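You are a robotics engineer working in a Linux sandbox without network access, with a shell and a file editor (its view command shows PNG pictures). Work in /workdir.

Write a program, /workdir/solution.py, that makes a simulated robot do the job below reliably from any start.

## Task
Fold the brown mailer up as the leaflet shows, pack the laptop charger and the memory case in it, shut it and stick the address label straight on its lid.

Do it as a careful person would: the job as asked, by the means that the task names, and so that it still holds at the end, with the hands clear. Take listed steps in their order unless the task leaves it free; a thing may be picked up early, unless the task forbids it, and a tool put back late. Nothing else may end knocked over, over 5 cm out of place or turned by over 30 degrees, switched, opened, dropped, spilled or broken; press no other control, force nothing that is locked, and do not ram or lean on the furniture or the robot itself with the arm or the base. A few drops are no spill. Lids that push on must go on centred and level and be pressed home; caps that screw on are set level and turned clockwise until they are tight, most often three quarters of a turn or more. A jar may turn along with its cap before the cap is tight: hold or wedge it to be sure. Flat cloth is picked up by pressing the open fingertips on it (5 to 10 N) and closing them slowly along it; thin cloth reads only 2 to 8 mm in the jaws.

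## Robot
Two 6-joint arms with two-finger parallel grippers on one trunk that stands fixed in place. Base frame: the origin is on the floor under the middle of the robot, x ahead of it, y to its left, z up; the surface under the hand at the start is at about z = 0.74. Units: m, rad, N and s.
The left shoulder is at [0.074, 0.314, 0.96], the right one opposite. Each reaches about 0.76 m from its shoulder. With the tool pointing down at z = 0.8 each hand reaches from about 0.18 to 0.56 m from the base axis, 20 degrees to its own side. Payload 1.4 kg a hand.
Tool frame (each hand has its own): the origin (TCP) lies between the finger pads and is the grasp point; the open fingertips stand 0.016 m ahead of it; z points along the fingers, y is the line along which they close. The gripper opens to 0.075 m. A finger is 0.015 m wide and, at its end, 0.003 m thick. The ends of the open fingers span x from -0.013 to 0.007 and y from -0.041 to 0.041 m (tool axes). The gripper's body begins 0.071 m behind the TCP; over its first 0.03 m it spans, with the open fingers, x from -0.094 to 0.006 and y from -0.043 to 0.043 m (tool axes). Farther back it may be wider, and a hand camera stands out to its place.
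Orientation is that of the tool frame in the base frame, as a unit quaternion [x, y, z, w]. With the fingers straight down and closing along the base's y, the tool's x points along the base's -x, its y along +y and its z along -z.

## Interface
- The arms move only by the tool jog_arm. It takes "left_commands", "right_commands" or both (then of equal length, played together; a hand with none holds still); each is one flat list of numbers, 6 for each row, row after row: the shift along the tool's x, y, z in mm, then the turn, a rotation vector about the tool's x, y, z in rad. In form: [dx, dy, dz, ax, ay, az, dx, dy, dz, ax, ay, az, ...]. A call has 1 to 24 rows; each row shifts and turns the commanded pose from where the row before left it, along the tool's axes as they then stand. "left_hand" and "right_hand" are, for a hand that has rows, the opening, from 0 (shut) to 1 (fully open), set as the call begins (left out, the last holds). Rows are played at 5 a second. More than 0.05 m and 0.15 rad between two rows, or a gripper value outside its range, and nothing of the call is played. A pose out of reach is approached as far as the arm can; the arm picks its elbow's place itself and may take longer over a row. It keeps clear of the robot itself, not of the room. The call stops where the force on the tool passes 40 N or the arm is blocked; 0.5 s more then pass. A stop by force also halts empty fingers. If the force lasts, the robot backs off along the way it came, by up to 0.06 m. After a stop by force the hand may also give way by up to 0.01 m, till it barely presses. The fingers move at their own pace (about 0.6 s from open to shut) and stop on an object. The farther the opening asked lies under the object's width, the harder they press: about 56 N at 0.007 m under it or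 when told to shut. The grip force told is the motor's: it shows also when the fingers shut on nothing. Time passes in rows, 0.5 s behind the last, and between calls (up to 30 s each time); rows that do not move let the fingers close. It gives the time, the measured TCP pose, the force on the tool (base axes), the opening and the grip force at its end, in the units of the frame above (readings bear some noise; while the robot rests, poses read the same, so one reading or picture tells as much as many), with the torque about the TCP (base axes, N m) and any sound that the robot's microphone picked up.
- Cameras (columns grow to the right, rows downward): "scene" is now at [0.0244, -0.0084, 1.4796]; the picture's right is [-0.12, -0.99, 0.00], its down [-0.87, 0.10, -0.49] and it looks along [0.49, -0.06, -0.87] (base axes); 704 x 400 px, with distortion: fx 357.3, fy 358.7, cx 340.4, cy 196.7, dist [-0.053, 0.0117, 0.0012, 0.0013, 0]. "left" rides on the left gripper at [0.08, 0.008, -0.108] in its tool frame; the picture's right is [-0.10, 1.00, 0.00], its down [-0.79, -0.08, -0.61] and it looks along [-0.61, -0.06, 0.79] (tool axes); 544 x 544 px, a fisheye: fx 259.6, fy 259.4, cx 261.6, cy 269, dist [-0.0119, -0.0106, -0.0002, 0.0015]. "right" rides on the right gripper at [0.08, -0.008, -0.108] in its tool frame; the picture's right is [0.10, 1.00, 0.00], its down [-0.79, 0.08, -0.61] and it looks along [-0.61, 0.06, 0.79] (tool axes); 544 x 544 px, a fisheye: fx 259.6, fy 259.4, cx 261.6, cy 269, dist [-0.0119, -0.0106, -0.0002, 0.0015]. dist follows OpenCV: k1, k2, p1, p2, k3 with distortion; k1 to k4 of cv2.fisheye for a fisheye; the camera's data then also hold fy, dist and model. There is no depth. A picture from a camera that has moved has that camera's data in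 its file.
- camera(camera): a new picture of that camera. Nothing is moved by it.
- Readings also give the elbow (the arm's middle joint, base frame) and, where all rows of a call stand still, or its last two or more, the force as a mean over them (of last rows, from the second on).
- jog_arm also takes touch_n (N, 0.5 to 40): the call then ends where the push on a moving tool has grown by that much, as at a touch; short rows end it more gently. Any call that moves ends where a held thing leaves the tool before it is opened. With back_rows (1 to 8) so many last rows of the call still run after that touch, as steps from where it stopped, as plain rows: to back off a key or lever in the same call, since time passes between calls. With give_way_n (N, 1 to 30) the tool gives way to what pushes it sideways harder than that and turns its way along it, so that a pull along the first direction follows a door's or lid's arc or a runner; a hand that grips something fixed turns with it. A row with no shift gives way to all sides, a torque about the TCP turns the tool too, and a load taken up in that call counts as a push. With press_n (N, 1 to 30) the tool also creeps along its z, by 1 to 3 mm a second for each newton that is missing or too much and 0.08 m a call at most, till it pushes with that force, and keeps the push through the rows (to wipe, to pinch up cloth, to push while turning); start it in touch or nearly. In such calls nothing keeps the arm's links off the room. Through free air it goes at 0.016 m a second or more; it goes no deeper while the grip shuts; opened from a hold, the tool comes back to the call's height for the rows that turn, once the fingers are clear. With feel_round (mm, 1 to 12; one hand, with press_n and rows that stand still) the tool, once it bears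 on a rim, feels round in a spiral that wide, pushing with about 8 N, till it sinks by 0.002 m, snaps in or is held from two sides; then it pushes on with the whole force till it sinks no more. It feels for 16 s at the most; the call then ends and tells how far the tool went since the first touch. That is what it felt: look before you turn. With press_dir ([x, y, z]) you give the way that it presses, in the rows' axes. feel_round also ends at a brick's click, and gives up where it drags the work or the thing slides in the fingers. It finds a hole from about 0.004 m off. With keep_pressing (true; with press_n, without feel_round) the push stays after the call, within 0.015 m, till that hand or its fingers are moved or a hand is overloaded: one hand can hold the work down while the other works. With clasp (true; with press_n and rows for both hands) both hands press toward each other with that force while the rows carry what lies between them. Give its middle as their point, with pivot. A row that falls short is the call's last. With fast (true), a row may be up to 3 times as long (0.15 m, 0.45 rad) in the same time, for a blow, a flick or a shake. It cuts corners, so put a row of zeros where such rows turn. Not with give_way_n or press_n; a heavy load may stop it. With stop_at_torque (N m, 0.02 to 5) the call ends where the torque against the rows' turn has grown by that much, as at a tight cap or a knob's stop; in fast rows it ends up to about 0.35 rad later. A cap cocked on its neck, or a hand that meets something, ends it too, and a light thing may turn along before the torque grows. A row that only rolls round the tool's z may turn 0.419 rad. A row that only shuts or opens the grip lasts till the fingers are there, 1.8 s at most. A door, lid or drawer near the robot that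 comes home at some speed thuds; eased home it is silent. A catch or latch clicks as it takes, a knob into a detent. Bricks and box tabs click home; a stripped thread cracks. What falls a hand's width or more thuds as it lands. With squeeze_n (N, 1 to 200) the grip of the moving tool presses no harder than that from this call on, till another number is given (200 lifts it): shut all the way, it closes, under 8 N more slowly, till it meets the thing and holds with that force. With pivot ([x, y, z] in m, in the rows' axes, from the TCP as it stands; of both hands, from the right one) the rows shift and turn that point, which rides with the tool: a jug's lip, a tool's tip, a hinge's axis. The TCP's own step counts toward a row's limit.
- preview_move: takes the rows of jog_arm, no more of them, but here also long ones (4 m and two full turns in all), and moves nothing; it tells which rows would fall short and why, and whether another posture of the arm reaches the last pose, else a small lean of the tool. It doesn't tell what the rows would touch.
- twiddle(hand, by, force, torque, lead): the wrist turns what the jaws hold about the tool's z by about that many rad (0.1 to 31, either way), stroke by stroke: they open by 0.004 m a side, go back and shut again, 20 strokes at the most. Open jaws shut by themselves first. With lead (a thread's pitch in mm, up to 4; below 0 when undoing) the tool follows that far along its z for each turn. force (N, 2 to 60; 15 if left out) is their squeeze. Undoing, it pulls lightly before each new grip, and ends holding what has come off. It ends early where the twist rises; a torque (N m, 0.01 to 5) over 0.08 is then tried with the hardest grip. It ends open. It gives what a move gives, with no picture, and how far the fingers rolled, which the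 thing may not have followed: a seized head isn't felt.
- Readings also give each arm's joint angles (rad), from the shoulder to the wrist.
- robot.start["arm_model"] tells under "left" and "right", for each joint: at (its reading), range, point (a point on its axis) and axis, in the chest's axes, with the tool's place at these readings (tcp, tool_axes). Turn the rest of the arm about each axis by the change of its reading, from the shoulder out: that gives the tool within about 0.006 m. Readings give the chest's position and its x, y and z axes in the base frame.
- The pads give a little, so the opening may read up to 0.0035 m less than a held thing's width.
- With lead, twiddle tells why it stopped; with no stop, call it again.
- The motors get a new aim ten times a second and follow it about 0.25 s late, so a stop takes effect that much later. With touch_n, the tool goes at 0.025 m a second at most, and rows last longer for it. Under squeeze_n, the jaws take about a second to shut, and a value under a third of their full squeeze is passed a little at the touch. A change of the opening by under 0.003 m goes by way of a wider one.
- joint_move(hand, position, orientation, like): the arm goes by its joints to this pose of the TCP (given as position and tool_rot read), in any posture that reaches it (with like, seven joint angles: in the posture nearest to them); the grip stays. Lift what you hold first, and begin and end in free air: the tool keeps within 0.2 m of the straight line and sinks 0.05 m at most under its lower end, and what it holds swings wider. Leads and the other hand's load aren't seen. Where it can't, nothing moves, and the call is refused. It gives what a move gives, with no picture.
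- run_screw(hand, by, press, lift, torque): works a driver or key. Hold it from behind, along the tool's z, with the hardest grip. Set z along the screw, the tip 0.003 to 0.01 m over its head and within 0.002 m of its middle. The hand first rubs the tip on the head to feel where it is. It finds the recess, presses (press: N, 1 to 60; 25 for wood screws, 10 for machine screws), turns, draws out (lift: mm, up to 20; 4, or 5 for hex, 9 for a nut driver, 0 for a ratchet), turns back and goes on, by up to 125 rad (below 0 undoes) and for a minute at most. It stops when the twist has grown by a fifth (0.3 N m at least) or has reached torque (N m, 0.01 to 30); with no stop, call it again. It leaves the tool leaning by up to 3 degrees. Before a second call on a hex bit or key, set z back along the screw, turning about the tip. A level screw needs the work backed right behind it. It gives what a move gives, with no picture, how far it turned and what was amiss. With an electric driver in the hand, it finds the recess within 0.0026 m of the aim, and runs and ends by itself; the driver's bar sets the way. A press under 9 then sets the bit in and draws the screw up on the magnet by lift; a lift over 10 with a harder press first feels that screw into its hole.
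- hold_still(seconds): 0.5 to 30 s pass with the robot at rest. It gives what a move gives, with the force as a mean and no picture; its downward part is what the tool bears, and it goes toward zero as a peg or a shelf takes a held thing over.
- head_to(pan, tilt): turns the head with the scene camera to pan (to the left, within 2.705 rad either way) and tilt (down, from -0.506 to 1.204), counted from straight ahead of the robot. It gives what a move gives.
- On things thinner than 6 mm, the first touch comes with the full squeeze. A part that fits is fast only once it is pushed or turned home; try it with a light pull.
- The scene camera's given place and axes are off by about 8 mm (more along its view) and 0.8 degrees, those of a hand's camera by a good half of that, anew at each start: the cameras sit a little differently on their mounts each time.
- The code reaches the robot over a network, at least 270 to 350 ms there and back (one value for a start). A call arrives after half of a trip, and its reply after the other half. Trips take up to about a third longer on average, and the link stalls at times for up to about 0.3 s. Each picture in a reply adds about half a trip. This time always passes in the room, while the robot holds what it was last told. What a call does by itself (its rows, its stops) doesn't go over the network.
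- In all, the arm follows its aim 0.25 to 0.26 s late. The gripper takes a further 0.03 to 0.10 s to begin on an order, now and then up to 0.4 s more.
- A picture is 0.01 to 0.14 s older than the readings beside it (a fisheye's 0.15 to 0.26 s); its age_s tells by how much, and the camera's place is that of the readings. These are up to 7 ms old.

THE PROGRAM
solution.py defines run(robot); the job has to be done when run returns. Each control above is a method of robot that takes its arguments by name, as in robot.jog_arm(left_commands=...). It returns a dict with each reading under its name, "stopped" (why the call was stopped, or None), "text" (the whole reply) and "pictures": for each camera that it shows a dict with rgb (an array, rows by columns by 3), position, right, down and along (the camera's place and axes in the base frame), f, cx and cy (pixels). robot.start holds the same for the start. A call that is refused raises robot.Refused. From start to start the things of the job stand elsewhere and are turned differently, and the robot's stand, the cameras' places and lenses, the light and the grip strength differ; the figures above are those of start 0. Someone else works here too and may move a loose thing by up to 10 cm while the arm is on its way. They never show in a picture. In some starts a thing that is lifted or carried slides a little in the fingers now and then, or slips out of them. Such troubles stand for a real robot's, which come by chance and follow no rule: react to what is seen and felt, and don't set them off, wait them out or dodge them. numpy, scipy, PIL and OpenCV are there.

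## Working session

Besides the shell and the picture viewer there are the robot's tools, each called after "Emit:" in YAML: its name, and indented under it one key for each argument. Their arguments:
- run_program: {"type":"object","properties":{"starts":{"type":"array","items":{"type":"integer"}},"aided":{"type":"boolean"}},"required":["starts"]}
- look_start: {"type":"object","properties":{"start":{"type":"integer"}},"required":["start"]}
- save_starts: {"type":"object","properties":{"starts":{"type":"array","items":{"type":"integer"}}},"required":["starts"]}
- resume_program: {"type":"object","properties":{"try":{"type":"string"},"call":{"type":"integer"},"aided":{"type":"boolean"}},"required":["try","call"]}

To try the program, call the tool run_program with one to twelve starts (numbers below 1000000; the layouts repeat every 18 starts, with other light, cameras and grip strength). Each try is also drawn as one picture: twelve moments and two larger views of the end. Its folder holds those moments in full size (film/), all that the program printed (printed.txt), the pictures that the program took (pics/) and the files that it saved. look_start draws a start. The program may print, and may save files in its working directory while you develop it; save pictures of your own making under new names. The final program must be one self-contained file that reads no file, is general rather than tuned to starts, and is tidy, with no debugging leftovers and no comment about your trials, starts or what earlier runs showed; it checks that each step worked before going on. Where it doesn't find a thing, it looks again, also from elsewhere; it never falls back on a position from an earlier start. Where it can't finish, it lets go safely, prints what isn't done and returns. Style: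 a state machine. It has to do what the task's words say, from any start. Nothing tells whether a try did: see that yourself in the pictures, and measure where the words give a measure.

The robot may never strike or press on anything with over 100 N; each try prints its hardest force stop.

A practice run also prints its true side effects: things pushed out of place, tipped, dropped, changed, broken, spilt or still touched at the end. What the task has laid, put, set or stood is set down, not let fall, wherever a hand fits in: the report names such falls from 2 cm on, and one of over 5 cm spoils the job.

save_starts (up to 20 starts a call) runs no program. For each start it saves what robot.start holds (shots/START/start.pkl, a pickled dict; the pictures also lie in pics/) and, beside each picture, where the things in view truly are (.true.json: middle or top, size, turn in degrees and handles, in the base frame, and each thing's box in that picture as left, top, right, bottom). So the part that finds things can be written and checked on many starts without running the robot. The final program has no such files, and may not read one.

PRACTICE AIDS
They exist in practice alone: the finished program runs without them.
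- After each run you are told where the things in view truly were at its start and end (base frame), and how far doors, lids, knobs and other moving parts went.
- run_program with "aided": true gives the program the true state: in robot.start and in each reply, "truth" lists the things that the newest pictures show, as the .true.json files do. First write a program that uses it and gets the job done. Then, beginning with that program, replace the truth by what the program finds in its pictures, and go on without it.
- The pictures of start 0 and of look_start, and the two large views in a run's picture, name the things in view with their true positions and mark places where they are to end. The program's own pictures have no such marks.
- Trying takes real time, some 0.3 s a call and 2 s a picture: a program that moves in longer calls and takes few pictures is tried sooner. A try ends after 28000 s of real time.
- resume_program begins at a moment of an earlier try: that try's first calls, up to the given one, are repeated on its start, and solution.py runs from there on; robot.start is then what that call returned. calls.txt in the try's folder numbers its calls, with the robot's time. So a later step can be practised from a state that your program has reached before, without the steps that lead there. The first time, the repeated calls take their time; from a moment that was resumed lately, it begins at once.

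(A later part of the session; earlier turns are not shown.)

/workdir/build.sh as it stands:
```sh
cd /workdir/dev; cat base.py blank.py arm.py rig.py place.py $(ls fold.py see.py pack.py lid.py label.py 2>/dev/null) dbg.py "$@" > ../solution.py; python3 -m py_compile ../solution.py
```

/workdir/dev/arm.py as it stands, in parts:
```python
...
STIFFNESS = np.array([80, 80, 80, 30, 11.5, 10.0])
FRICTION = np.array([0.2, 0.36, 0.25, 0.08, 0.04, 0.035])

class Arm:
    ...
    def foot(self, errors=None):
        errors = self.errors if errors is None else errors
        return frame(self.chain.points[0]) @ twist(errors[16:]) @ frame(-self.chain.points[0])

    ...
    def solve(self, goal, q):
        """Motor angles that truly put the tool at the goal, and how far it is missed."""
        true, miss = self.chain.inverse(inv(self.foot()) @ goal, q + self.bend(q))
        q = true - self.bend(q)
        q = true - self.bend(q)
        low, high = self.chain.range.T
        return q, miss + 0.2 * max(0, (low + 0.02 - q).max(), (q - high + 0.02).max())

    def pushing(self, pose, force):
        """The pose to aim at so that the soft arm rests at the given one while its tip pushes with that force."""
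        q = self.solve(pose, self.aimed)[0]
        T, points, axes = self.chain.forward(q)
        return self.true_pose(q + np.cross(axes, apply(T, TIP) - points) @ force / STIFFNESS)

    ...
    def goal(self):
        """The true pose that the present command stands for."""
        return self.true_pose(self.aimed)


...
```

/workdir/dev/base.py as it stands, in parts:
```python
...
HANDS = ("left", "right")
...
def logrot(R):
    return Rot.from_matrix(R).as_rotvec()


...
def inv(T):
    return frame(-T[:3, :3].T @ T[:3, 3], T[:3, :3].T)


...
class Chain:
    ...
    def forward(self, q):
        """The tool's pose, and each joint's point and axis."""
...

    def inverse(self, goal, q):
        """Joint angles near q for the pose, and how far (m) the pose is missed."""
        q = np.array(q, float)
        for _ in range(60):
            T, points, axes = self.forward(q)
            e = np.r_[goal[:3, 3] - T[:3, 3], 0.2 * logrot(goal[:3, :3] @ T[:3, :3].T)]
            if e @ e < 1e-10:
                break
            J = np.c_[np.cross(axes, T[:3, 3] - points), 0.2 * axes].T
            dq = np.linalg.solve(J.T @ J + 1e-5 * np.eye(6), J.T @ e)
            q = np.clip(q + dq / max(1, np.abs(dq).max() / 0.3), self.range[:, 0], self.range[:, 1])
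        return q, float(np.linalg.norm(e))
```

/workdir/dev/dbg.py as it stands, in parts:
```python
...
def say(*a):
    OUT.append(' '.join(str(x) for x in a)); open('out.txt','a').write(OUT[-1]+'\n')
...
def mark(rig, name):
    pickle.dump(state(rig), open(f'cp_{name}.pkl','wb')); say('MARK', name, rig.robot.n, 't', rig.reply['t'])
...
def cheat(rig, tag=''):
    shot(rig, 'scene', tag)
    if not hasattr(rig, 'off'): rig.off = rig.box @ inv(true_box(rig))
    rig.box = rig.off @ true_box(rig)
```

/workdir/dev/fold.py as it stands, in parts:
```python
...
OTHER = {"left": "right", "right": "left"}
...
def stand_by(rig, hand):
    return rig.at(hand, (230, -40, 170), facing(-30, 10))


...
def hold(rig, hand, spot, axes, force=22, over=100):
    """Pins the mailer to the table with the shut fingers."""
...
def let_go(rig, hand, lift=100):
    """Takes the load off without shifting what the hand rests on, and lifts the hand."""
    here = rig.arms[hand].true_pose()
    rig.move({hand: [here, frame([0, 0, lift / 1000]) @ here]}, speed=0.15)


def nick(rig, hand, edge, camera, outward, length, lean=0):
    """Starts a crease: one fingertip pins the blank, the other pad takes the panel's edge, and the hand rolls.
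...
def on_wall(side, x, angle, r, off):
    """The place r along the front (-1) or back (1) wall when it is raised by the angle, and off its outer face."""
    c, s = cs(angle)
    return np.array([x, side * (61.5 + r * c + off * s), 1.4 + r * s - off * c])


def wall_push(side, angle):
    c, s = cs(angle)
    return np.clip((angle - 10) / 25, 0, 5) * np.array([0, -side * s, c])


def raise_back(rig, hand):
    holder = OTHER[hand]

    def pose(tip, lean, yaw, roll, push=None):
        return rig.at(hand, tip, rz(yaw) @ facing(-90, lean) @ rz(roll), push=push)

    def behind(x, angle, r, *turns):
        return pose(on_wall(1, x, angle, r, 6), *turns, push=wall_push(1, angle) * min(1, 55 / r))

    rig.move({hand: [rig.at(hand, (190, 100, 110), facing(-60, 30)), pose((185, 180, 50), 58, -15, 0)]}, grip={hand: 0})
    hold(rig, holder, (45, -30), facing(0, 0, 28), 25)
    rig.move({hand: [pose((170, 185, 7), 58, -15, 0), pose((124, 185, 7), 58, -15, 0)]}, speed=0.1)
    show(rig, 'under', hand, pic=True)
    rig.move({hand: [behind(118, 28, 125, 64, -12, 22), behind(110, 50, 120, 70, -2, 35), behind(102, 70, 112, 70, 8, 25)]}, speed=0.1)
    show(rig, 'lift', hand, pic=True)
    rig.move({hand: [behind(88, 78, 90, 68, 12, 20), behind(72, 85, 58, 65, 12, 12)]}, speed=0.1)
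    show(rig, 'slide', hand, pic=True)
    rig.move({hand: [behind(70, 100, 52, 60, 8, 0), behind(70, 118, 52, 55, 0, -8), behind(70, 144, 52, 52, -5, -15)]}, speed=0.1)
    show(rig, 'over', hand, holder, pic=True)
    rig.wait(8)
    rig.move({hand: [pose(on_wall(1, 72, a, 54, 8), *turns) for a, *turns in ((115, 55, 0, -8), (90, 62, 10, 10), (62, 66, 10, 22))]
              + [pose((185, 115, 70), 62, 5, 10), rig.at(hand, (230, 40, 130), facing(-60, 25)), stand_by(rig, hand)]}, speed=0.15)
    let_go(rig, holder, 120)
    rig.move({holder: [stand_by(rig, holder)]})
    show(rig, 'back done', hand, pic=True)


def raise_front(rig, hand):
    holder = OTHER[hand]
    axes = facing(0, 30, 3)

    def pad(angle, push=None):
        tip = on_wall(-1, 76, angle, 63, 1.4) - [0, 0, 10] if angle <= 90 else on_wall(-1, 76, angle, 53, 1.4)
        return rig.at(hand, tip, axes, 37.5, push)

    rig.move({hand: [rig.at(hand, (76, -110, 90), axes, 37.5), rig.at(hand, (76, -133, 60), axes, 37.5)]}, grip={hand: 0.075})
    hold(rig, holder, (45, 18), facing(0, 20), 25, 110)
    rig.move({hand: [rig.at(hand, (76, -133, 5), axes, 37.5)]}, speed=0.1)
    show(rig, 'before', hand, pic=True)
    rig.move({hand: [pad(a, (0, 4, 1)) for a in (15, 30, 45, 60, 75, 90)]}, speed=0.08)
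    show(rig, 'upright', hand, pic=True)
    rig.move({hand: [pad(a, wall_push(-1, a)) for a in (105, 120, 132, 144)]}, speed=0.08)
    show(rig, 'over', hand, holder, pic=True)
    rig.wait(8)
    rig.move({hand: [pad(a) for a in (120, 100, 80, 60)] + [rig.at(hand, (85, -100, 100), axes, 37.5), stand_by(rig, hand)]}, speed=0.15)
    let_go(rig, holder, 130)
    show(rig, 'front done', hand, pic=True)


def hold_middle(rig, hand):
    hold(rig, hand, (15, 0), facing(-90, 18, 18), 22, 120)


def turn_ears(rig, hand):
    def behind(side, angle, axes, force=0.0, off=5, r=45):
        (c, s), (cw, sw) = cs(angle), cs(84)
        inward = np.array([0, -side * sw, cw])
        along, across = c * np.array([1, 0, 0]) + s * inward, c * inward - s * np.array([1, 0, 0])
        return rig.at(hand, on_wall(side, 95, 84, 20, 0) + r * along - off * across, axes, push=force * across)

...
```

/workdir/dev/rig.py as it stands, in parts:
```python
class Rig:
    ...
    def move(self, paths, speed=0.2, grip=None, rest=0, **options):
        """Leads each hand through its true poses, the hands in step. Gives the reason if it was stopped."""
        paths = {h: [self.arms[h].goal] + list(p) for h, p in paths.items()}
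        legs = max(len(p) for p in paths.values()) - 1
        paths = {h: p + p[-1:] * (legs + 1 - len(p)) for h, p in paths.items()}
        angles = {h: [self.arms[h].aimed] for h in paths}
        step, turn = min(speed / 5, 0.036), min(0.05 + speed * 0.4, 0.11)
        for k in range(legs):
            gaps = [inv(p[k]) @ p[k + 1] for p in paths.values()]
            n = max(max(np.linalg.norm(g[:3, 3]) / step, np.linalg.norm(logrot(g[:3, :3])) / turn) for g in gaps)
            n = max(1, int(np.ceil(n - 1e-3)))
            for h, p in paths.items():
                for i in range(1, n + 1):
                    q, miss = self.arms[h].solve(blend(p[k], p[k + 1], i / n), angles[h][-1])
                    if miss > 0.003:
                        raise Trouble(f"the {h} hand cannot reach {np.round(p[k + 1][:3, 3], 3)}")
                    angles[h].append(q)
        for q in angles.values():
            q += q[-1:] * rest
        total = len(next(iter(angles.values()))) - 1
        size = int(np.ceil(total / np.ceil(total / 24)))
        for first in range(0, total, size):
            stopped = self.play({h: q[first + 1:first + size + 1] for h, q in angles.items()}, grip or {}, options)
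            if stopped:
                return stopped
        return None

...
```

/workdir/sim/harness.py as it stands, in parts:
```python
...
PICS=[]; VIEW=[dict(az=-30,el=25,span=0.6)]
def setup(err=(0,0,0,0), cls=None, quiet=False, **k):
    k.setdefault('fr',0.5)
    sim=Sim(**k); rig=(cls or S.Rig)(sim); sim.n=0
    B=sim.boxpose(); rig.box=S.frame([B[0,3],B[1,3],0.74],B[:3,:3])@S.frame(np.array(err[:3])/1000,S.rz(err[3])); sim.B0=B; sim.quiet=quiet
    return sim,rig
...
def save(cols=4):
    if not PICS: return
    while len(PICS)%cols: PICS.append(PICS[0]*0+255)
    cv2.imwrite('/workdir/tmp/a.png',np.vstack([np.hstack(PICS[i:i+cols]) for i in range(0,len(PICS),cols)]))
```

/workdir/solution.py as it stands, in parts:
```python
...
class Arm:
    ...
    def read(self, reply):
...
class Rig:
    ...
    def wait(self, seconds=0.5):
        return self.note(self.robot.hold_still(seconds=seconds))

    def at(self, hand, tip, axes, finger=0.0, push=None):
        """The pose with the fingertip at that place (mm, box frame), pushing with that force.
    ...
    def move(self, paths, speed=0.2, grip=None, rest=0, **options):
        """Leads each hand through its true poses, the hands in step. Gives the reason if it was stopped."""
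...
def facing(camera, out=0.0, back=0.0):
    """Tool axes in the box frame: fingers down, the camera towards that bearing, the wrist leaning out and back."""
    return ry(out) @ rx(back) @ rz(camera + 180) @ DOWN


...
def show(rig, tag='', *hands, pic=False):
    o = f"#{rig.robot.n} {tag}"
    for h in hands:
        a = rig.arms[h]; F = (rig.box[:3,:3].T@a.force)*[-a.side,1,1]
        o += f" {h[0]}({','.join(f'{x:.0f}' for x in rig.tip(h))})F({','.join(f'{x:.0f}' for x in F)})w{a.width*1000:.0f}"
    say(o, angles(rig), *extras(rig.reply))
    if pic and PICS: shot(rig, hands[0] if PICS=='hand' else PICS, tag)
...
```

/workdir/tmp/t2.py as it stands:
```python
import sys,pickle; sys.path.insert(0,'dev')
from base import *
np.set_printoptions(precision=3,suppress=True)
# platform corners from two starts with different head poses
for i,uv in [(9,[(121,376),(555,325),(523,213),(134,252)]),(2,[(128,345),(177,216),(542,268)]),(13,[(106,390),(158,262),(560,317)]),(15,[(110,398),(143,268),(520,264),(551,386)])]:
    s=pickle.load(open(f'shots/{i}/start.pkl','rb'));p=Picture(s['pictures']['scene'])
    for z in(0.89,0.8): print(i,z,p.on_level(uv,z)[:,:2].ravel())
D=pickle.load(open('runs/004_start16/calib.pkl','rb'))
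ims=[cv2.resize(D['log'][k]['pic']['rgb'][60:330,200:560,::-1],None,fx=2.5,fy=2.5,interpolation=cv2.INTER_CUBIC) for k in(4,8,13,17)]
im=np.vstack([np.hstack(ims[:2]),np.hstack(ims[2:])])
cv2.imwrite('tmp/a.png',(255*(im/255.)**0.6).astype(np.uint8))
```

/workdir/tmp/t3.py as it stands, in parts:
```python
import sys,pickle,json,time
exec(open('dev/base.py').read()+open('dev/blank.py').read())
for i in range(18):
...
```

```bash
cd /workdir; R=$(ls -d runs/* | tail -1); cat $R/out.txt; cat > tmp/crop.py <<'E'
import cv2, numpy as np, sys, glob, pickle
R=sorted(glob.glob('/workdir/runs/*'))[-1]
y0,y1,x0,x1,cols=map(int,sys.argv[1:6]); k=float(sys.argv[6])
L=[e for e in pickle.load(open(R+'/log.pkl','rb'))['log'] if e['cam']!='scene' or len(sys.argv)>7]
if len(sys.argv)>7: L=[e for e in L if e['cam']==sys.argv[7]]
ims=[]
for e in L:
    im=cv2.resize(np.array(e['pic']['rgb'])[y0:y1,x0:x1,::-1],None,fx=k,fy=k,interpolation=cv2.INTER_CUBIC); cv2.putText(im,e['tag'][:14],(4,16),0,0.55,(0,0,255),1); ims.append(im)
while len(ims)%cols: ims.append(ims[0]*0)
cv2.imwrite('/workdir/tmp/a.png',np.vstack([np.hstack(ims[i:i+cols]) for i in range(0,len(ims),cols)]))
E
python3 tmp/crop.py 200 300 170 370 3 2.4
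```

```text
#74 down [  48.9 -133.     0.1] l(49,-96,1)F(-0,-1,18)w75 li=16 ri=16 |343,11,-94
#76 felt 0.0 [  50.  -124.4    0. ] l(47,-99,3)F(-1,2,13)w52 li=16 ri=15 |345,11,-94
#78 open [  48.8 -124.     0.6] l(49,-87,1)F(-1,-2,18)w74 li=16 ri=15 |345,11,-94
#80 pinch 9.5 l(48,-90,1)F(-2,1,18)w66 li=16 ri=15 |346,10,-94
#82 r12 6.2 l(48,-87,9)F(1,-2,19)w66 F=14 li=16 ri=15 |346,10,-94
#84 roll 0.1 l(48,-80,21)F(-3,3,16)w60 li=16 ri=15 |348,10,-95
#88 nicked l(48,-82,110)F(-0,-0,-1)w74 li=16 ri=15 |348,10,-95
```

View /workdir/tmp/a.png

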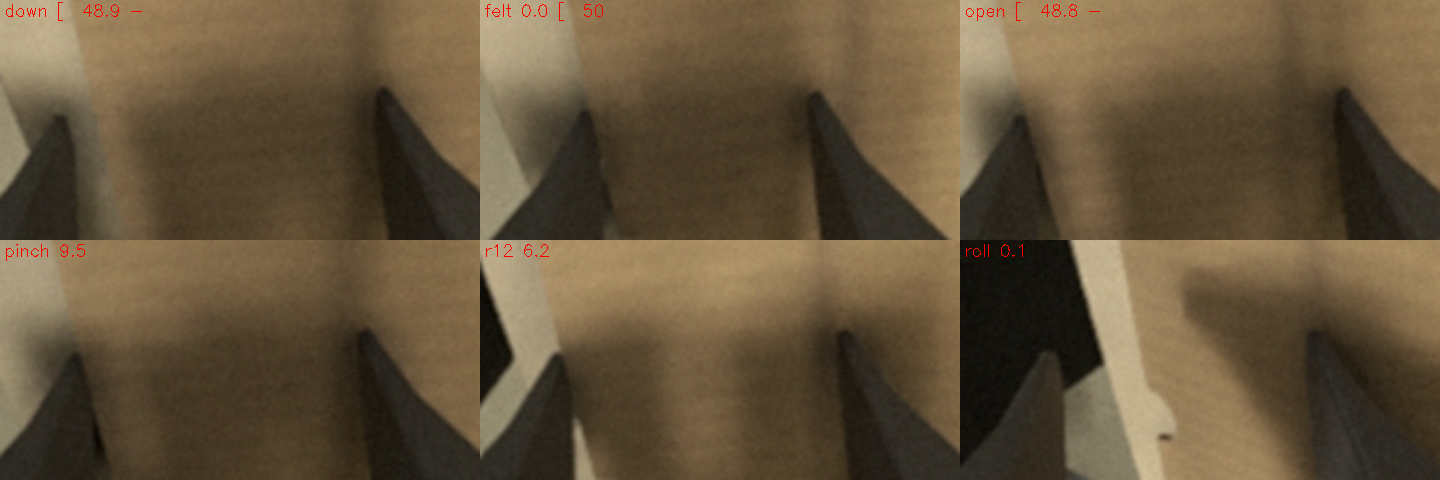

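```bash
cd /workdir; cat > dev/exp8.py <<'E'
RESUME = '/workdir/runs/027_start16/cp_wnick.pkl'; PICS=None
def go(rig):
    L, R = HANDS
    nick(rig, L, (50, -124.5), 0, -90, 66)
    cheat(rig, 'fnick'); mark(rig, 'fnick')
E
./build.sh exp8.py
```

```text
(no output)
```

Emit:
resume_program:
  try: "027_start16"
  call: 72
  aided: true

```text
start 16: the program ran to its end; ended at 162 s after 11 calls; force stops 0; side effects: none; picture: runs/029_start16/film.png
truly, at the start (base frame, m): brown mailer middle [0.334, -0.023, 0.741], turned -93.0 degrees; laptop charger middle [0.292, 0.352, 0.751], turned -82.0 degrees; brown mailer inside top [0.338, -0.023, 0.743], turned -93.0 degrees; memory case middle [0.493, 0.331, 0.748], turned -21.0 degrees; address label middle [0.476, -0.287, 0.815], turned -76.0 degrees; new keyboard middle [0.41, -0.565, 0.751], turned 0.0 degrees; retaining cap middle [0.431, -0.696, 0.767], turned -90.0 degrees; brown mailer left inner wall middle [0.345, 0.176, 0.741], turned to 0.0 degrees (shut 90.0, open 0.0); brown mailer left front ear middle [0.249, 0.104, 0.741], turned to -0.0 degrees (shut 90.0, open 0.0); brown mailer left wall top middle [0.343, 0.142, 0.741], turned to 0.0 degrees (shut 90.0, open 0.0); brown mailer left outer wall middle [0.341, 0.107, 0.741], turned to 0.0 degrees (shut 90.0, open 0.0); label feeder middle [0.501, -0.281, 0.777], turned -76.0 degrees; steel bracket middle [0.475, -0.707, 0.765], turned -90.0 degrees; retaining cap middle [0.519, -0.696, 0.767], turned -90.0 degrees; brown mailer right inner wall middle [0.323, -0.222, 0.741], turned to 0.0 degrees (shut 90.0, open 0.0); brown mailer left back ear middle [0.432, 0.094, 0.741], turned to 0.0 degrees (shut 90.0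, open 0.0)
truly, at the end (base frame, m): brown mailer middle [0.344, 0.011, 0.742], turned -95.0 degrees; laptop charger middle [0.292, 0.352, 0.751], turned -82.0 degrees; brown mailer inside top [0.348, 0.01, 0.743], turned -95.0 degrees; memory case middle [0.493, 0.331, 0.748], turned -21.0 degrees; address label middle [0.476, -0.287, 0.815], turned -76.0 degrees; brown mailer front wall middle [0.252, 0.018, 0.742], turned to 0.1 degrees (shut 90.0, open 0.0); brown mailer left front ear middle [0.263, 0.14, 0.742], turned to 0.6 degrees (shut 90.0, open 0.0); brown mailer left outer wall middle [0.355, 0.14, 0.742], turned to 0.5 degrees (shut 90.0, open 0.0); brown mailer right inner wall middle [0.329, -0.187, 0.75], turned to 15.3 degrees (shut 90.0, open 0.0); brown mailer left wall top middle [0.357, 0.175, 0.742], turned to 0.1 degrees (shut 90.0, open 0.0); brown mailer right wall top middle [0.331, -0.154, 0.742], turned to 0.2 degrees (shut 90.0, open 0.0); brown mailer left inner wall middle [0.36, 0.208, 0.751], turned to 15.5 degrees (shut 90.0, open 0.0); brown mailer right front ear middle [0.243, -0.104, 0.742], turned to 0.1 degrees (shut 90.0, open 0.0); brown mailer right outer wall middle [0.334, -0.119, 0.742], turned to 0.3 degrees (shut 90.0, open 0.0); brown mailer back wall middle [0.437, 0.003, 0.742], turned to -0.0 degrees (shut 90.0, open 0.0); brown mailer left back ear middle [0.445, 0.125, 0.742], turned to 0.6 degrees (shut 90.0, open 0.0)
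truly, parts that move: brown mailer left inner wall turns from 90 (shut) to 0 (open) degrees: 0 at the start, 0 to 16 on the way, 15.5 at the end; brown mailer left front ear turns from 90 (shut) to 0 (open) degrees: -0 at the start, -0 to 0.6 on the way, 0.6 at the end; brown mailer left wall top turns from 90 (shut) to 0 (open) degrees: 0 at the start, 0 to 0.2 on the way, 0.1 at the end; brown mailer left outer wall turns from 90 (shut) to 0 (open) degrees: 0 at the start, 0 to 0.8 on the way, 0.5 at the end; brown mailer right inner wall turns from 90 (shut) to 0 (open) degrees: 0 at the start, 0 to 15.5 on the way, 15.3 at the end; brown mailer left back ear turns from 90 (shut) to 0 (open) degrees: 0 at the start, 0 to 0.6 on the way, 0.6 at the end; brown mailer left lid wing turns from 90 (shut) to 0 (open) degrees: 15.1 at the start, 15.1 to 15.1 on the way, 15.1 at the end; brown mailer lid turns from 90 (shut) to 0 (open) degrees: 0.1 at the start, 0.1 to 0.1 on the way, 0.1 at the end
```

```bash
cd /workdir; R=$(ls -d runs/* | tail -1); cat $R/out.txt; cat sim/t2.py
```

```text
#74 down [  48.8 -133.3    0.3] l(49,-96,1)F(-1,-1,18)w75 li=16 ri=16 |343,11,-94
#75 felt 0.1 [  50.  -125.7    0. ] l(47,-100,3)F(-2,3,14)w52 li=16 ri=15 |343,11,-94
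#76 open [  49.1 -124.9    0.9] l(49,-88,2)F(-0,-2,19)w74 li=16 ri=15 |343,11,-94
#77 pinch 6.5 l(48,-89,1)F(-1,-0,18)w69 li=16 ri=15 |345,11,-95
#78 r12 0.0 l(48,-87,10)F(-0,-1,17)w67 li=16 ri=15 |345,11,-95
#79 roll 0.1 l(48,-76,21)F(-1,2,16)w63 li=16 ri=15 |344,11,-95
#82 nicked l(48,-79,110)F(-0,-0,-2)w75 li=16 ri=15 |344,11,-95
MARK fnick 83 t 161.0
from harness import *
from solution import *
sim,rig=setup(box=(0.36,0.02,-90))
VIEW[:]=[dict(az=130,el=15,span=0.42,at=(-80,120,70),hide=("platform","upper","R:","fore"))]
try: raise_back(rig,'left')
finally: save(3)
```

```bash
cd /workdir; python3 - <<'E'
s=open('dev/fold.py').read()
a=s.index('def raise_front('); b=s.index('def hold_middle(')
new='''def raise_front(rig, hand):
    holder = OTHER[hand]
    axes = facing(0, 30, 4)

    def ahead(z, push=None, y=-131):
        return rig.at(hand, (76, y, z), axes, 37.5, push)

    def pad(angle, push=None):
        tip = on_wall(-1, 76, angle, 63, 1.4) - [0, 0, min(angle / 4, 10)] if angle <= 90 else on_wall(-1, 76, angle, 53, 1.4)
        return rig.at(hand, tip, axes, 37.5, push)

    rig.move({hand: [ahead(90, y=-110), ahead(60)]}, grip={hand: 0.075})
    hold(rig, holder, (45, 0), facing(0, 20), 25, 110)
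    rig.move({hand: [ahead(z) for z in (18, 9, 5, 2, 0)] + [ahead(0, (0, 0, -6)), ahead(0, (0, 0, -12))]}, speed=0.12)
    show(rig, f'before {rig.tip(hand, 37.5)}', hand, pic=True)
    rig.move({hand: [ahead(0, (0, 7, -12), -124.5)] + [ahead(0, (0, 7, -f), -124.5) for f in (9, 7, 5, 4, 3)]}, speed=0.08)
    show(rig, f'slid {rig.tip(hand, 37.5)}', hand, pic=True)
    rig.move({hand: [pad(a, (0, 6, 0)) for a in (5, 15, 30)]}, speed=0.05)
    show(rig, f'lifted {rig.tip(hand, 37.5)}', hand, pic=True)
    rig.move({hand: [pad(a, (0, 4.5, 0)) for a in (45, 60, 75, 90)]}, speed=0.08)
    show(rig, f'upright {rig.tip(hand, 37.5)}', hand, pic=True)
    rig.move({hand: [pad(a, wall_push(-1, a)) for a in (105, 120, 132, 144)]}, speed=0.08)
    show(rig, 'over', hand, holder, pic=True)
    rig.wait(8)
    rig.move({hand: [pad(a) for a in (120, 100, 80, 60)] + [rig.at(hand, (85, -100, 100), axes, 37.5), stand_by(rig, hand)]}, speed=0.15)
    let_go(rig, holder, 130)
    show(rig, 'front done', hand, pic=True)


'''
s=s[:a]+new+s[b:]
s=s.replace("""    rig.move({hand: [pose((170, 185, 7), 58, -15, 0), pose((124, 185, 7), 58, -15, 0)]}, speed=0.1)
    show(rig, 'under', hand, pic=True)
""","""    rig.move({hand: [pose((165, 198, 5), 58, -15, 0)]}, speed=0.1)
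    show(rig, 'beside', hand, pic=True)
    rig.move({hand: [pose((112, 198, 5), 58, -15, 0)]}, speed=0.08)
    show(rig, 'under', hand, pic=True)
""")
s=s.replace("[behind(118, 28, 125, 64, -12, 22), behind(110, 50, 120, 70, -2, 35), behind(102, 70, 112, 70, 8, 25)]","[behind(104, 14, 134, 60, -14, 10), behind(100, 28, 128, 64, -12, 22), behind(100, 50, 120, 70, -2, 35), behind(96, 70, 112, 70, 8, 25)]")
open('dev/fold.py','w').write(s)
E
cat > dev/exp8.py <<'E'
RESUME = '/workdir/runs/027_start16/cp_wnick.pkl'; PICS=None
def go(rig):
    L, R = HANDS
    raise_back(rig, L); cheat(rig, 'back'); mark(rig, 'back')
    raise_front(rig, L); rig.move({R: [stand_by(rig, R)]}); cheat(rig, 'front'); mark(rig, 'front')
E
./build.sh exp8.py; cd sim; cat > t2.py <<'E'
from harness import *
from solution import *
sim,rig=setup(box=(0.35,0.02,-90),angles=dict(lw=15,li=16,ri=16))
VIEW[:]=[dict(az=130,el=15,span=0.42,at=(-80,120,70),hide=("platform","upper","R:","fore"))]
try: raise_back(rig,'left'); raise_front(rig,'left')
finally: save(4)
E
python3 t2.py
```

```text
 11 hold r(44,-29,4)F(0,1,25)w-0 li=16 lw=15 ri=16 BOX(-1,1,-0,0,0,-0) R:f~base:20 
 12 beside l(165,197,5)F(-0,-4,1)w-0  R:f~base:22 
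 14 under l(117,199,3)F(3,4,-1)w-0 lw=29 R:f~base:23 L:f1~lw:1 L:f2~lw:2 
 17 lift l(101,108,105)F(-0,-4,1)w0 B=55 L=24 L:f2~lw:2 R:f~base:24 L:f~lw:3 
 19 slide l(71,77,71)F(3,7,2)w-0 B=83 L=15 lw=16 L:f~lw:10 R:f~base:25 L:f~L:6 
 21 over l(67,25,46)F(2,6,6)w-0 r(44,-29,4)F(0,0,26)w-0 B=137 L=-12 T=-8 L:f~L:9 R:f~base:26 L:f~B:13 R:j5~T:1 
 34 back done l(230,-39,170)F(0,3,0)w0 B=71 L=11 T=-0 L:f~B:7 R:j5~T:1 R:f~base:27 
 41 hold r(45,0,4)F(0,-0,25)w-0  R:f~base:6 
 44 before [  75.7 -130.6    2.7] l(78,-93,5)F(2,1,20)w75  R:f~base:7 L:f~table:17 
 46 slid [  76.2 -122.8    2.7] l(78,-85,5)F(3,-8,7)w75  L:f~table:38 R:f~base:7 L:f~base:10 L:pad~F:7 
 48 lifted [  76.3 -119.1   23.8] l(78,-82,26)F(-0,-8,-2)w75 F=20 L:f~table:6 L:pad~F:6 R:f~base:7 L:f~F:0 
 50 upright [ 74.1 -46.7  66.4] l(76,-9,71)F(2,-2,2)w75 F=46 L:f~F:20 L:pad~F:6 R:f~base:8 
 52 over l(85,24,32)F(0,-3,1)w75 r(45,0,4)F(0,-0,26)w-0  R:f~base:7 
 59 front done l(230,-40,170)F(-0,-3,-1)w75  R:f~base:7 
```

```bash
cd /workdir; python3 - <<'E'
s=open('dev/fold.py').read()
a=s.index("    rig.move({hand: [pad(a, (0, 6, 0)) for a in (5, 15, 30)]}"); b=s.index("    rig.move({hand: [pad(a, wall_push(-1, a)) for a in (105")
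new='''    rig.move({hand: [pad(a, (0, 6, 0)) for a in (5, 15, 30, 45, 55)]}, speed=0.06)
    show(rig, f'lifted {rig.tip(hand, 37.5)}', hand, pic=True)
    rig.move({hand: [pad(35), ahead(20, y=-138), ahead(8, y=-135)]}, speed=0.12)
    show(rig, f'again {rig.tip(hand, 37.5)}', hand, pic=True)
    rig.move({hand: [pad(a, (0, 4, 1)) for a in (25, 45, 60, 75, 90)]}, speed=0.08)
    show(rig, f'upright {rig.tip(hand, 37.5)}', hand, pic=True)
'''
s=s[:a]+new+s[b:]
s=s.replace("min(angle / 4, 10)","min(angle / 2, 12)")
open('dev/fold.py','w').write(s)
E
./build.sh exp8.py; cd sim; python3 t2.py | tail -8
```

```text
 41 hold r(45,0,4)F(0,-0,25)w-0  R:f~base:6 
 44 before [  75.7 -130.6    2.7] l(78,-93,5)F(2,1,20)w75  R:f~base:7 L:f~table:17 
 46 slid [  76.2 -122.8    2.7] l(78,-85,5)F(3,-8,7)w75  L:f~table:38 R:f~base:7 L:f~base:10 L:pad~F:7 
 48 lifted [  76.8 -109.6   40.2] l(78,-72,41)F(1,-9,2)w75 F=37 L:f~table:6 L:pad~F:7 R:f~base:14 L:f~F:9 
 50 again [  76.  -134.2    8.9] l(77,-97,11)F(0,1,3)w75 F=13 L:f~F:9 L:pad~F:2 R:f~base:14 
 53 upright [ 71.3 -56.3  59.4] l(73,-19,63)F(1,-6,3)w75 F=94 R:f~base:15 L:pad~F:8 
 55 over l(73,20,44)F(1,-7,9)w75 r(45,1,4)F(0,-0,26)w-0 F=138 L:pad~F:4 R:f~base:15 L:f~F:9 R:f2~F:3 
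 62 front done l(230,-40,170)F(-0,-3,-1)w75 F=73 L:f~F:9 R:f~base:15 R:f2~F:3 L:pad~F:3 
```

Emit:
resume_program:
  try: "027_start16"
  call: 72
  aided: true

```text
start 16: the program ran to its end; ended at 169 s after 10 calls; force stops 0; side effects: return box is still touched; return box back is still touched; return box flap is still touched; picture: runs/030_start16/film.png
truly, at the start (base frame, m): brown mailer middle [0.334, -0.023, 0.741], turned -93.0 degrees; laptop charger middle [0.292, 0.352, 0.751], turned -82.0 degrees; brown mailer inside top [0.338, -0.023, 0.743], turned -93.0 degrees; memory case middle [0.493, 0.331, 0.748], turned -21.0 degrees; address label middle [0.476, -0.287, 0.815], turned -76.0 degrees; new keyboard middle [0.41, -0.565, 0.751], turned 0.0 degrees; retaining cap middle [0.431, -0.696, 0.767], turned -90.0 degrees; brown mailer left inner wall middle [0.345, 0.176, 0.741], turned to 0.0 degrees (shut 90.0, open 0.0); brown mailer left front ear middle [0.249, 0.104, 0.741], turned to -0.0 degrees (shut 90.0, open 0.0); brown mailer left wall top middle [0.343, 0.142, 0.741], turned to 0.0 degrees (shut 90.0, open 0.0); brown mailer left outer wall middle [0.341, 0.107, 0.741], turned to 0.0 degrees (shut 90.0, open 0.0); label feeder middle [0.501, -0.281, 0.777], turned -76.0 degrees; steel bracket middle [0.475, -0.707, 0.765], turned -90.0 degrees; retaining cap middle [0.519, -0.696, 0.767], turned -90.0 degrees; brown mailer right inner wall middle [0.323, -0.222, 0.741], turned to 0.0 degrees (shut 90.0, open 0.0); brown mailer left back ear middle [0.432, 0.094, 0.741], turned to 0.0 degrees (shut 90.0, open 0.0)
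truly, at the end (base frame, m): brown mailer middle [0.344, 0.01, 0.741], turned -95.0 degrees; laptop charger middle [0.292, 0.352, 0.751], turned -82.0 degrees; brown mailer inside top [0.348, 0.01, 0.743], turned -95.0 degrees; memory case middle [0.493, 0.331, 0.748], turned -21.0 degrees; address label middle [0.476, -0.287, 0.815], turned -76.0 degrees; brown mailer left back ear middle [0.398, 0.129, 0.766], turned to 0.6 degrees (shut 90.0, open 0.0); brown mailer front wall middle [0.251, 0.018, 0.742], turned to 0.1 degrees (shut 90.0, open 0.0); brown mailer left outer wall middle [0.355, 0.14, 0.742], turned to 0.1 degrees (shut 90.0, open 0.0); brown mailer left lid wing middle [0.34, 0.12, 0.841], turned to 19.2 degrees (shut 90.0, open 0.0); brown mailer back wall middle [0.387, 0.007, 0.768], turned to 124.3 degrees (shut 90.0, open 0.0); brown mailer right outer wall middle [0.333, -0.119, 0.741], turned to 0.0 degrees (shut 90.0, open 0.0); brown mailer right front ear middle [0.242, -0.104, 0.742], turned to 0.0 degrees (shut 90.0, open 0.0); brown mailer left wall top middle [0.358, 0.175, 0.742], turned to 0.2 degrees (shut 90.0, open 0.0); brown mailer lid middle [0.338, 0.011, 0.845], turned to -2.6 degrees (shut 90.0, open 0.0); brown mailer right back ear middle [0.377, -0.115, 0.766], turned to 0.4 degrees (shut 90.0, open 0.0); brown mailer right lid wing middle [0.328, -0.099, 0.845], turned to 0.0 degrees (shut 90.0, open 0.0)
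truly, parts that move: brown mailer left inner wall turns from 90 (shut) to 0 (open) degrees: 0 at the start, 0 to 16 on the way, 16 at the end; brown mailer left front ear turns from 90 (shut) to 0 (open) degrees: -0 at the start, -0 to 0.1 on the way, 0.1 at the end; brown mailer left wall top turns from 90 (shut) to 0 (open) degrees: 0 at the start, 0 to 0.2 on the way, 0.2 at the end; brown mailer left outer wall turns from 90 (shut) to 0 (open) degrees: 0 at the start, 0 to 0.1 on the way, 0.1 at the end; brown mailer right inner wall turns from 90 (shut) to 0 (open) degrees: 0 at the start, 0 to 15.5 on the way, 15.5 at the end; brown mailer left back ear turns from 90 (shut) to 0 (open) degrees: 0 at the start, 0 to 0.6 on the way, 0.6 at the end; brown mailer left lid wing turns from 90 (shut) to 0 (open) degrees: 15.1 at the start, 15.1 to 29.7 on the way, 19.2 at the end; brown mailer lid turns from 90 (shut) to 0 (open) degrees: 0.1 at the start, -2.6 to 7.9 on the way, -2.6 at the end
```

```bash
cd /workdir; R=$(ls -d runs/* | tail -1); cat $R/out.txt
```

```text
#76 hold r(49,-33,-1)F(0,-1,25)w0 lw=15 ri=16 |343,11,-94
#77 beside l(165,198,6)F(-3,-10,2)w0 lw=15 ri=16 |343,11,-94
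#78 under l(118,199,3)F(2,7,-4)w0 lw=25 ri=16 |344,11,-95
#79 lift l(100,109,100)F(-1,-7,0)w0 B=62 L=8 lw=30 |344,11,-95
#80 slide l(84,83,65)F(7,2,4)w0 B=77 lw=20 |344,10,-95
#81 over l(70,42,39)F(-0,8,1)w0 r(50,-33,-1)F(-0,-1,24)w0 B=124 L=-2 lw=19 |344,10,-95
ig)
         ~~^^^^^
  File "solution.py", line 847, in go
    raise_back(rig, L); cheat(rig, 'back'); mark(rig, 'back')
    ~~~~~~~~~~^^^^^^^^
  File "solution.py", line 685, in raise_back
    rig.move({hand: [pose(on_wall(1, 72, a, 54, 8), *turns) for a, *turns in ((115, 55, 0, -8), (90, 62, 10, 10), (62, 66, 10, 22))]
    ~~~~~~~~^^^^^^^^^^^^^^^^^^^^^^^^^^^^^^^^^^^^^^^^^^^^^^^^^^^^^^^^^^^^^^^^^^^^^^^^^^^^^^^^^^^^^^^^^^^^^^^^^^^^^^^^^^^^^^^^^^^^^^^^
              + [pose((185, 115, 70), 62, 5, 10), rig.at(hand, (230, 40, 130), facing(-60, 25)), stand_by(rig, hand)]}, speed=0.15)
              ^^^^^^^^^^^^^^^^^^^^^^^^^^^^^^^^^^^^^^^^^^^^^^^^^^^^^^^^^^^^^^^^^^^^^^^^^^^^^^^^^^^^^^^^^^^^^^^^^^^^^^^^^^^^^^^^^^^^^
  File "solution.py", line 469, in move
    raise Trouble(f"the {h} hand cannot reach {np.round(p[k + 1][:3, 3], 3)}")
<run_path>.Trouble: the left hand cannot reach [0.5 0.2 0.8]
```

```bash
cd /workdir; python3 - <<'E'
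s=open('dev/base.py').read()
a=s.index('    def inverse(self, goal, q):')
s=s[:a]+'''    def inverse(self, goal, q, limits=None):
        """Joint angles near q that come closest to the pose, and how far (m) it is missed."""
        low, high = (self.range if limits is None else limits).T
        q = np.clip(q, low, high)
        for _ in range(40):
            T, points, axes = self.forward(q)
            e = np.r_[goal[:3, 3] - T[:3, 3], 0.05 * logrot(goal[:3, :3] @ T[:3, :3].T)]
            J = np.c_[np.cross(axes, T[:3, 3] - points), 0.05 * axes].T
            dq = np.linalg.solve(J.T @ J + 1e-6 * np.eye(6), J.T @ e)
            blocked = ((q <= low) & (dq < 0)) | ((q >= high) & (dq > 0))
            if blocked.any():
                J[:, blocked] = 0
                dq = np.linalg.solve(J.T @ J + 1e-6 * np.eye(6), J.T @ e)
            if np.abs(dq).max() < 2e-5:
                break
            q = np.clip(q + dq / max(1, np.abs(dq).max() / 0.3), low, high)
        return q, float(np.linalg.norm(e))
'''
open('dev/base.py','w').write(s)
s=open('dev/arm.py').read()
a=s.index('        true, miss = self.chain.inverse(inv(self.foot())'); b=s.index('    def pushing')
s=s[:a]+'''        limits = self.chain.range + [0.04, -0.04]
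        limits[2, 0] = STRETCHED
        bend = self.bend(q)
        true, miss = self.chain.inverse(inv(self.foot()) @ goal, q + bend, limits + bend[:, None])
        return true - self.bend(true - bend), miss

'''+s[b:]
s=s.replace("FRICTION = np","STRETCHED = 0.6     # the elbow is kept bent by this much\nFRICTION = np")
open('dev/arm.py','w').write(s)
s=open('dev/rig.py').read()
s=s.replace("""                    if miss > 0.003:
                        raise""","""                    if miss > 0.003 and i == n: say('MISS', h, k, round(miss * 1000), q * 57.3)
                    if miss > 0.025:
                        raise""")
open('dev/rig.py','w').write(s)
s=open('dev/fold.py').read()
s=s.replace("""    def behind(x, angle, r, *turns):
        return pose(on_wall(1, x, angle, r, 6), *turns, push=wall_push(1, angle) * min(1, 55 / r))""","""    def behind(x, angle, r, *turns):
        return pose(on_wall(1, x, angle, r, 6), *turns, push=wall_push(1, angle) * min(1, 55 / r) ** 2)""")
s=s.replace("np.clip((angle - 10) / 25, 0, 5) * np","np.interp(angle, (10, 110, 144), (0, 5, 10)) * np")
s=s.replace("hold(rig, holder, (45, -30), facing(0, 0, 28), 25)","hold(rig, holder, (40, -36), facing(0, 0, 28), 26)")
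s=s.replace("[pose((185, 115, 70), 62, 5, 10), rig","[pose((185, 115, 70), 58, -5, 5), rig")
open('dev/fold.py','w').write(s)
E
python3 -c "
import pickle,numpy as np
st=pickle.load(open('/workdir/shots/16/start.pkl','rb')); print(st['arm_model']['left']['range'])"
./build.sh exp8.py; cd sim; python3 t2.py | head -9
```

```text
[[-2.58309, 3.01942], [-1.53589, 2.05949], [0.0, 0.0], [0.03491, 3.05433], [-1.53589, 1.53589], [0.03491, 3.10669], [-2.05949, 2.05949]]
 11 hold r(39,-35,4)F(0,1,26)w-0 li=16 lw=15 ri=16 BOX(-1,1,-0,0,0,-0) R:f~base:15 
 12 beside l(165,197,5)F(-0,-4,1)w-0  R:f~base:21 
 14 under l(117,199,3)F(3,4,-1)w-0 lw=29 R:f~base:23 L:f1~lw:2 L:f2~lw:2 
 17 lift l(101,109,105)F(-0,-4,1)w0 B=55 L=24 L:f2~lw:1 R:f~base:25 L:f~lw:2 
 19 slide l(70,75,70)F(3,8,2)w-0 B=84 L=14 lw=16 L:f~lw:7 R:f~base:26 L:f~L:7 
 21 over l(68,21,45)F(3,8,11)w-0 r(39,-35,4)F(-0,0,27)w-0 B=141 L=-15 T=-10 lbe=-5 rbe=-5 L:f~L:8 R:f~base:28 L:f~B:12 R:j5~T:1 
 35 back done l(230,-39,170)F(0,3,0)w0 B=73 L=11 T=-0 lbe=-0 rbe=-0 L:f~B:12 R:j5~T:1 R:f~base:28 
 42 hold r(45,0,4)F(0,-0,25)w-0  R:f~base:6 
 44 before [  75.7 -130.6    2.7] l(78,-93,5)F(2,1,20)w75  R:f~base:7 L:f~table:17 
```

Emit:
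resume_program:
  try: "027_start16"
  call: 72
  aided: true

```text
start 16: the program ran to its end; ended at 221 s after 30 calls; force stops 0; side effects: none; picture: runs/031_start16/film.png
truly, at the start (base frame, m): brown mailer middle [0.334, -0.023, 0.741], turned -93.0 degrees; laptop charger middle [0.292, 0.352, 0.751], turned -82.0 degrees; brown mailer inside top [0.338, -0.023, 0.743], turned -93.0 degrees; memory case middle [0.493, 0.331, 0.748], turned -21.0 degrees; address label middle [0.476, -0.287, 0.815], turned -76.0 degrees; new keyboard middle [0.41, -0.565, 0.751], turned 0.0 degrees; retaining cap middle [0.431, -0.696, 0.767], turned -90.0 degrees; brown mailer left inner wall middle [0.345, 0.176, 0.741], turned to 0.0 degrees (shut 90.0, open 0.0); brown mailer left front ear middle [0.249, 0.104, 0.741], turned to -0.0 degrees (shut 90.0, open 0.0); brown mailer left wall top middle [0.343, 0.142, 0.741], turned to 0.0 degrees (shut 90.0, open 0.0); brown mailer left outer wall middle [0.341, 0.107, 0.741], turned to 0.0 degrees (shut 90.0, open 0.0); label feeder middle [0.501, -0.281, 0.777], turned -76.0 degrees; steel bracket middle [0.475, -0.707, 0.765], turned -90.0 degrees; retaining cap middle [0.519, -0.696, 0.767], turned -90.0 degrees; brown mailer right inner wall middle [0.323, -0.222, 0.741], turned to 0.0 degrees (shut 90.0, open 0.0); brown mailer left back ear middle [0.432, 0.094, 0.741], turned to 0.0 degrees (shut 90.0, open 0.0)
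truly, at the end (base frame, m): brown mailer middle [0.345, 0.01, 0.741], turned -96.0 degrees; laptop charger middle [0.292, 0.352, 0.751], turned -82.0 degrees; brown mailer inside top [0.349, 0.01, 0.743], turned -96.0 degrees; memory case middle [0.493, 0.331, 0.748], turned -21.0 degrees; address label middle [0.476, -0.287, 0.815], turned -76.0 degrees; brown mailer left inner wall middle [0.365, 0.207, 0.75], turned to 15.9 degrees (shut 90.0, open 0.0); brown mailer right inner wall middle [0.326, -0.187, 0.75], turned to 15.5 degrees (shut 90.0, open 0.0); brown mailer left wall top middle [0.361, 0.174, 0.742], turned to 0.2 degrees (shut 90.0, open 0.0); brown mailer left lid wing middle [0.46, 0.109, 0.858], turned to 16.7 degrees (shut 90.0, open 0.0); brown mailer right wall top middle [0.329, -0.154, 0.742], turned to 0.2 degrees (shut 90.0, open 0.0); brown mailer right lid wing middle [0.445, -0.111, 0.855], turned to 0.0 degrees (shut 90.0, open 0.0); brown mailer left outer wall middle [0.358, 0.139, 0.742], turned to 0.1 degrees (shut 90.0, open 0.0); brown mailer right outer wall middle [0.333, -0.119, 0.742], turned to 0.0 degrees (shut 90.0, open 0.0); brown mailer left front ear middle [0.266, 0.141, 0.742], turned to 0.1 degrees (shut 90.0, open 0.0); brown mailer left back ear middle [0.429, 0.125, 0.77], turned to -0.9 degrees (shut 90.0, open 0.0); brown mailer right front ear middle [0.242, -0.103, 0.742], turned to 0.0 degrees (shut 90.0, open 0.0)
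truly, parts that move: brown mailer left inner wall turns from 90 (shut) to 0 (open) degrees: 0 at the start, 0 to 16 on the way, 15.9 at the end; brown mailer left front ear turns from 90 (shut) to 0 (open) degrees: -0 at the start, -0 to 0.2 on the way, 0.1 at the end; brown mailer left wall top turns from 90 (shut) to 0 (open) degrees: 0 at the start, 0 to 0.2 on the way, 0.2 at the end; brown mailer left outer wall turns from 90 (shut) to 0 (open) degrees: 0 at the start, 0 to 0.1 on the way, 0.1 at the end; brown mailer right inner wall turns from 90 (shut) to 0 (open) degrees: 0 at the start, 0 to 15.5 on the way, 15.5 at the end; brown mailer left back ear turns from 90 (shut) to 0 (open) degrees: 0 at the start, -14.2 to 0.6 on the way, -0.9 at the end; brown mailer left lid wing turns from 90 (shut) to 0 (open) degrees: 15.1 at the start, 15.1 to 36 on the way, 16.7 at the end; brown mailer lid turns from 90 (shut) to 0 (open) degrees: 0.1 at the start, -21.3 to 7.8 on the way, -7.9 at the end
```

```bash
cd /workdir; R=$(ls -d runs/* | tail -1); cat $R/out.txt
```

```text
#76 hold r(43,-40,-1)F(1,-0,25)w0 lw=15 ri=16 |343,11,-94
#77 beside l(165,199,7)F(-1,-5,2)w0 lw=15 ri=16 |343,11,-94
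#78 under l(118,199,3)F(3,3,-1)w0 lw=25 ri=16 |344,11,-95
#79 lift l(102,110,97)F(1,-5,1)w0 B=59 L=8 lw=36 |344,11,-95
#80 slide l(84,82,64)F(8,9,2)w0 B=78 lw=20 |344,11,-95
#81 over l(85,19,44)F(13,4,15)w0 r(45,-39,-1)F(-0,-0,25)w0 B=140 L=-19 lbe=-8 li=16 lw=20 |344,10,-95
#86 back done l(228,-39,171)F(-0,1,0)w0 li=16 lw=20 ri=16 |344,10,-95
MARK back 87 t 180.8
#91 hold r(46,-0,1)F(-0,-0,25)w0 B=80 L=-8 ri=16 |344,10,-95
#92 before [  76.1 -131.2    2. ] l(78,-94,4)F(3,1,18)w75 B=80 L=-8 li=16 |344,10,-95
#93 slid [  79.4 -121.     2.4] l(81,-84,5)F(-2,-1,1)w75 B=79 L=-8 li=16 |345,10,-95
#94 lifted [ 73.5 -68.4  50.4] l(75,-31,57)F(-1,-0,-1)w75 B=79 lw=20 |345,10,-96
#95 again [  76.7 -134.7    8.1] l(78,-97,10)F(-1,-1,2)w75 B=79 L=-8 ri=16 |345,10,-96
#96 upright [ 75.1 -41.4  59.8] l(76,-4,65)F(1,-2,-0)w75 B=79 lw=20 |345,10,-96
#97 over l(89,32,30)F(0,2,-2)w75 r(45,0,1)F(-1,-1,23)w0 B=71 li=16 lw=17 |345,10,-96
#100 front done l(231,-40,170)F(-1,-0,0)w75 B=70 L=-8 li=16 lw=17 |345,10,-96
MARK front 102 t 220.2
```

```bash
cd /workdir; cat > dev/exp8.py <<'E'
RESUME = '/workdir/runs/031_start16/cp_back.pkl'; PICS='hand'
def go(rig):
    hand, holder = HANDS
    hold(rig, holder, (45, 0), facing(0, 20), 25, 110)
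    for lean, tilt in ((30, 4), (10, 4)):
        axes = facing(0, lean, tilt)
        def ahead(z, push=None, y=-131):
            return rig.at(hand, (76, y, z), axes, 37.5, push)
        rig.move({hand: [ahead(90, y=-110), ahead(60)]}, grip={hand: 0.075})
        rig.move({hand: [ahead(z) for z in (18, 9, 5, 2, 0)] + [ahead(0, (0, 0, -6)), ahead(0, (0, 0, -12))]}, speed=0.12)
        show(rig, f'before {rig.tip(hand, 37.5)}', hand, pic=True)
        rig.move({hand: [ahead(0, (0, 7, -12), -124.5)] + [ahead(0, (0, 7, -f), -124.5) for f in (9, 7)]}, speed=0.08)
        show(rig, f'slid7 {rig.tip(hand, 37.5)}', hand, pic=True)
        rig.move({hand: [ahead(0, (0, 7, -f), -124.5) for f in (5, 4, 3)]}, speed=0.08)
        show(rig, f'slid3 {rig.tip(hand, 37.5)}', hand, pic=True)
        for z in (0, 4, 10):
            rig.move({hand: [ahead(z, (0, 6, 0), -124.5)]}, speed=0.04)
            show(rig, f'z{z} {rig.tip(hand, 37.5)}', hand, pic=True)
        rig.move({hand: [ahead(20)]})
E
./build.sh exp8.py
```

```text
(no output)
```

Emit:
resume_program:
  try: "031_start16"
  call: 87
  aided: true

```text
start 16: the program ran to its end; ended at 218 s after 31 calls; force stops 1, the hardest at 40 N; side effects: return box is still touched; picture: runs/032_start16/film.png
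truly, at the start (base frame, m): brown mailer middle [0.334, -0.023, 0.741], turned -93.0 degrees; laptop charger middle [0.292, 0.352, 0.751], turned -82.0 degrees; brown mailer inside top [0.338, -0.023, 0.743], turned -93.0 degrees; memory case middle [0.493, 0.331, 0.748], turned -21.0 degrees; address label middle [0.476, -0.287, 0.815], turned -76.0 degrees; new keyboard middle [0.41, -0.565, 0.751], turned 0.0 degrees; retaining cap middle [0.431, -0.696, 0.767], turned -90.0 degrees; brown mailer left inner wall middle [0.345, 0.176, 0.741], turned to 0.0 degrees (shut 90.0, open 0.0); brown mailer left front ear middle [0.249, 0.104, 0.741], turned to -0.0 degrees (shut 90.0, open 0.0); brown mailer left wall top middle [0.343, 0.142, 0.741], turned to 0.0 degrees (shut 90.0, open 0.0); brown mailer left outer wall middle [0.341, 0.107, 0.741], turned to 0.0 degrees (shut 90.0, open 0.0); label feeder middle [0.501, -0.281, 0.777], turned -76.0 degrees; steel bracket middle [0.475, -0.707, 0.765], turned -90.0 degrees; retaining cap middle [0.519, -0.696, 0.767], turned -90.0 degrees; brown mailer right inner wall middle [0.323, -0.222, 0.741], turned to 0.0 degrees (shut 90.0, open 0.0); brown mailer left back ear middle [0.432, 0.094, 0.741], turned to 0.0 degrees (shut 90.0, open 0.0)
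truly, at the end (base frame, m): brown mailer middle [0.379, -0.008, 0.741], turned -101.0 degrees; laptop charger middle [0.292, 0.352, 0.751], turned -82.0 degrees; brown mailer inside top [0.383, -0.009, 0.743], turned -101.0 degrees; memory case middle [0.493, 0.331, 0.748], turned -21.0 degrees; brown mailer left front ear middle [0.313, 0.13, 0.742], turned to 0.2 degrees (shut 90.0, open 0.0); brown mailer right outer wall middle [0.353, -0.136, 0.742], turned to 0.0 degrees (shut 90.0, open 0.0); brown mailer front wall middle [0.288, 0.01, 0.742], turned to 0.1 degrees (shut 90.0, open 0.0); brown mailer back wall middle [0.448, -0.022, 0.772], turned to 74.0 degrees (shut 90.0, open 0.0); brown mailer right front ear middle [0.265, -0.11, 0.742], turned to 0.0 degrees (shut 90.0, open 0.0); brown mailer right back ear middle [0.424, -0.142, 0.77], turned to -0.9 degrees (shut 90.0, open 0.0); brown mailer right wall top middle [0.346, -0.17, 0.742], turned to 0.2 degrees (shut 90.0, open 0.0); brown mailer left outer wall middle [0.405, 0.119, 0.742], turned to 0.0 degrees (shut 90.0, open 0.0); brown mailer right inner wall middle [0.34, -0.202, 0.75], turned to 15.4 degrees (shut 90.0, open 0.0); brown mailer lid middle [0.48, -0.029, 0.857], turned to -7.9 degrees (shut 90.0, open 0.0); brown mailer left wall top middle [0.412, 0.153, 0.742], turned to 0.2 degrees (shut 90.0, open 0.0); brown mailer right lid wing middle [0.459, -0.137, 0.858], turned to 0.0 degrees (shut 90.0, open 0.0)
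truly, parts that move: brown mailer left inner wall turns from 90 (shut) to 0 (open) degrees: 0 at the start, 0 to 16 on the way, 15.8 at the end; brown mailer left front ear turns from 90 (shut) to 0 (open) degrees: -0 at the start, -0 to 0.2 on the way, 0.2 at the end; brown mailer left wall top turns from 90 (shut) to 0 (open) degrees: 0 at the start, 0 to 0.2 on the way, 0.2 at the end; brown mailer left outer wall turns from 90 (shut) to 0 (open) degrees: 0 at the start, 0 to 0.1 on the way, 0 at the end; brown mailer right inner wall turns from 90 (shut) to 0 (open) degrees: 0 at the start, 0 to 15.5 on the way, 15.4 at the end; brown mailer left back ear turns from 90 (shut) to 0 (open) degrees: 0 at the start, -14.2 to 0.6 on the way, -0.9 at the end; brown mailer left lid wing turns from 90 (shut) to 0 (open) degrees: 15.1 at the start, 15.1 to 36 on the way, 20 at the end; brown mailer lid turns from 90 (shut) to 0 (open) degrees: 0.1 at the start, -21.3 to 7.8 on the way, -7.9 at the end
```

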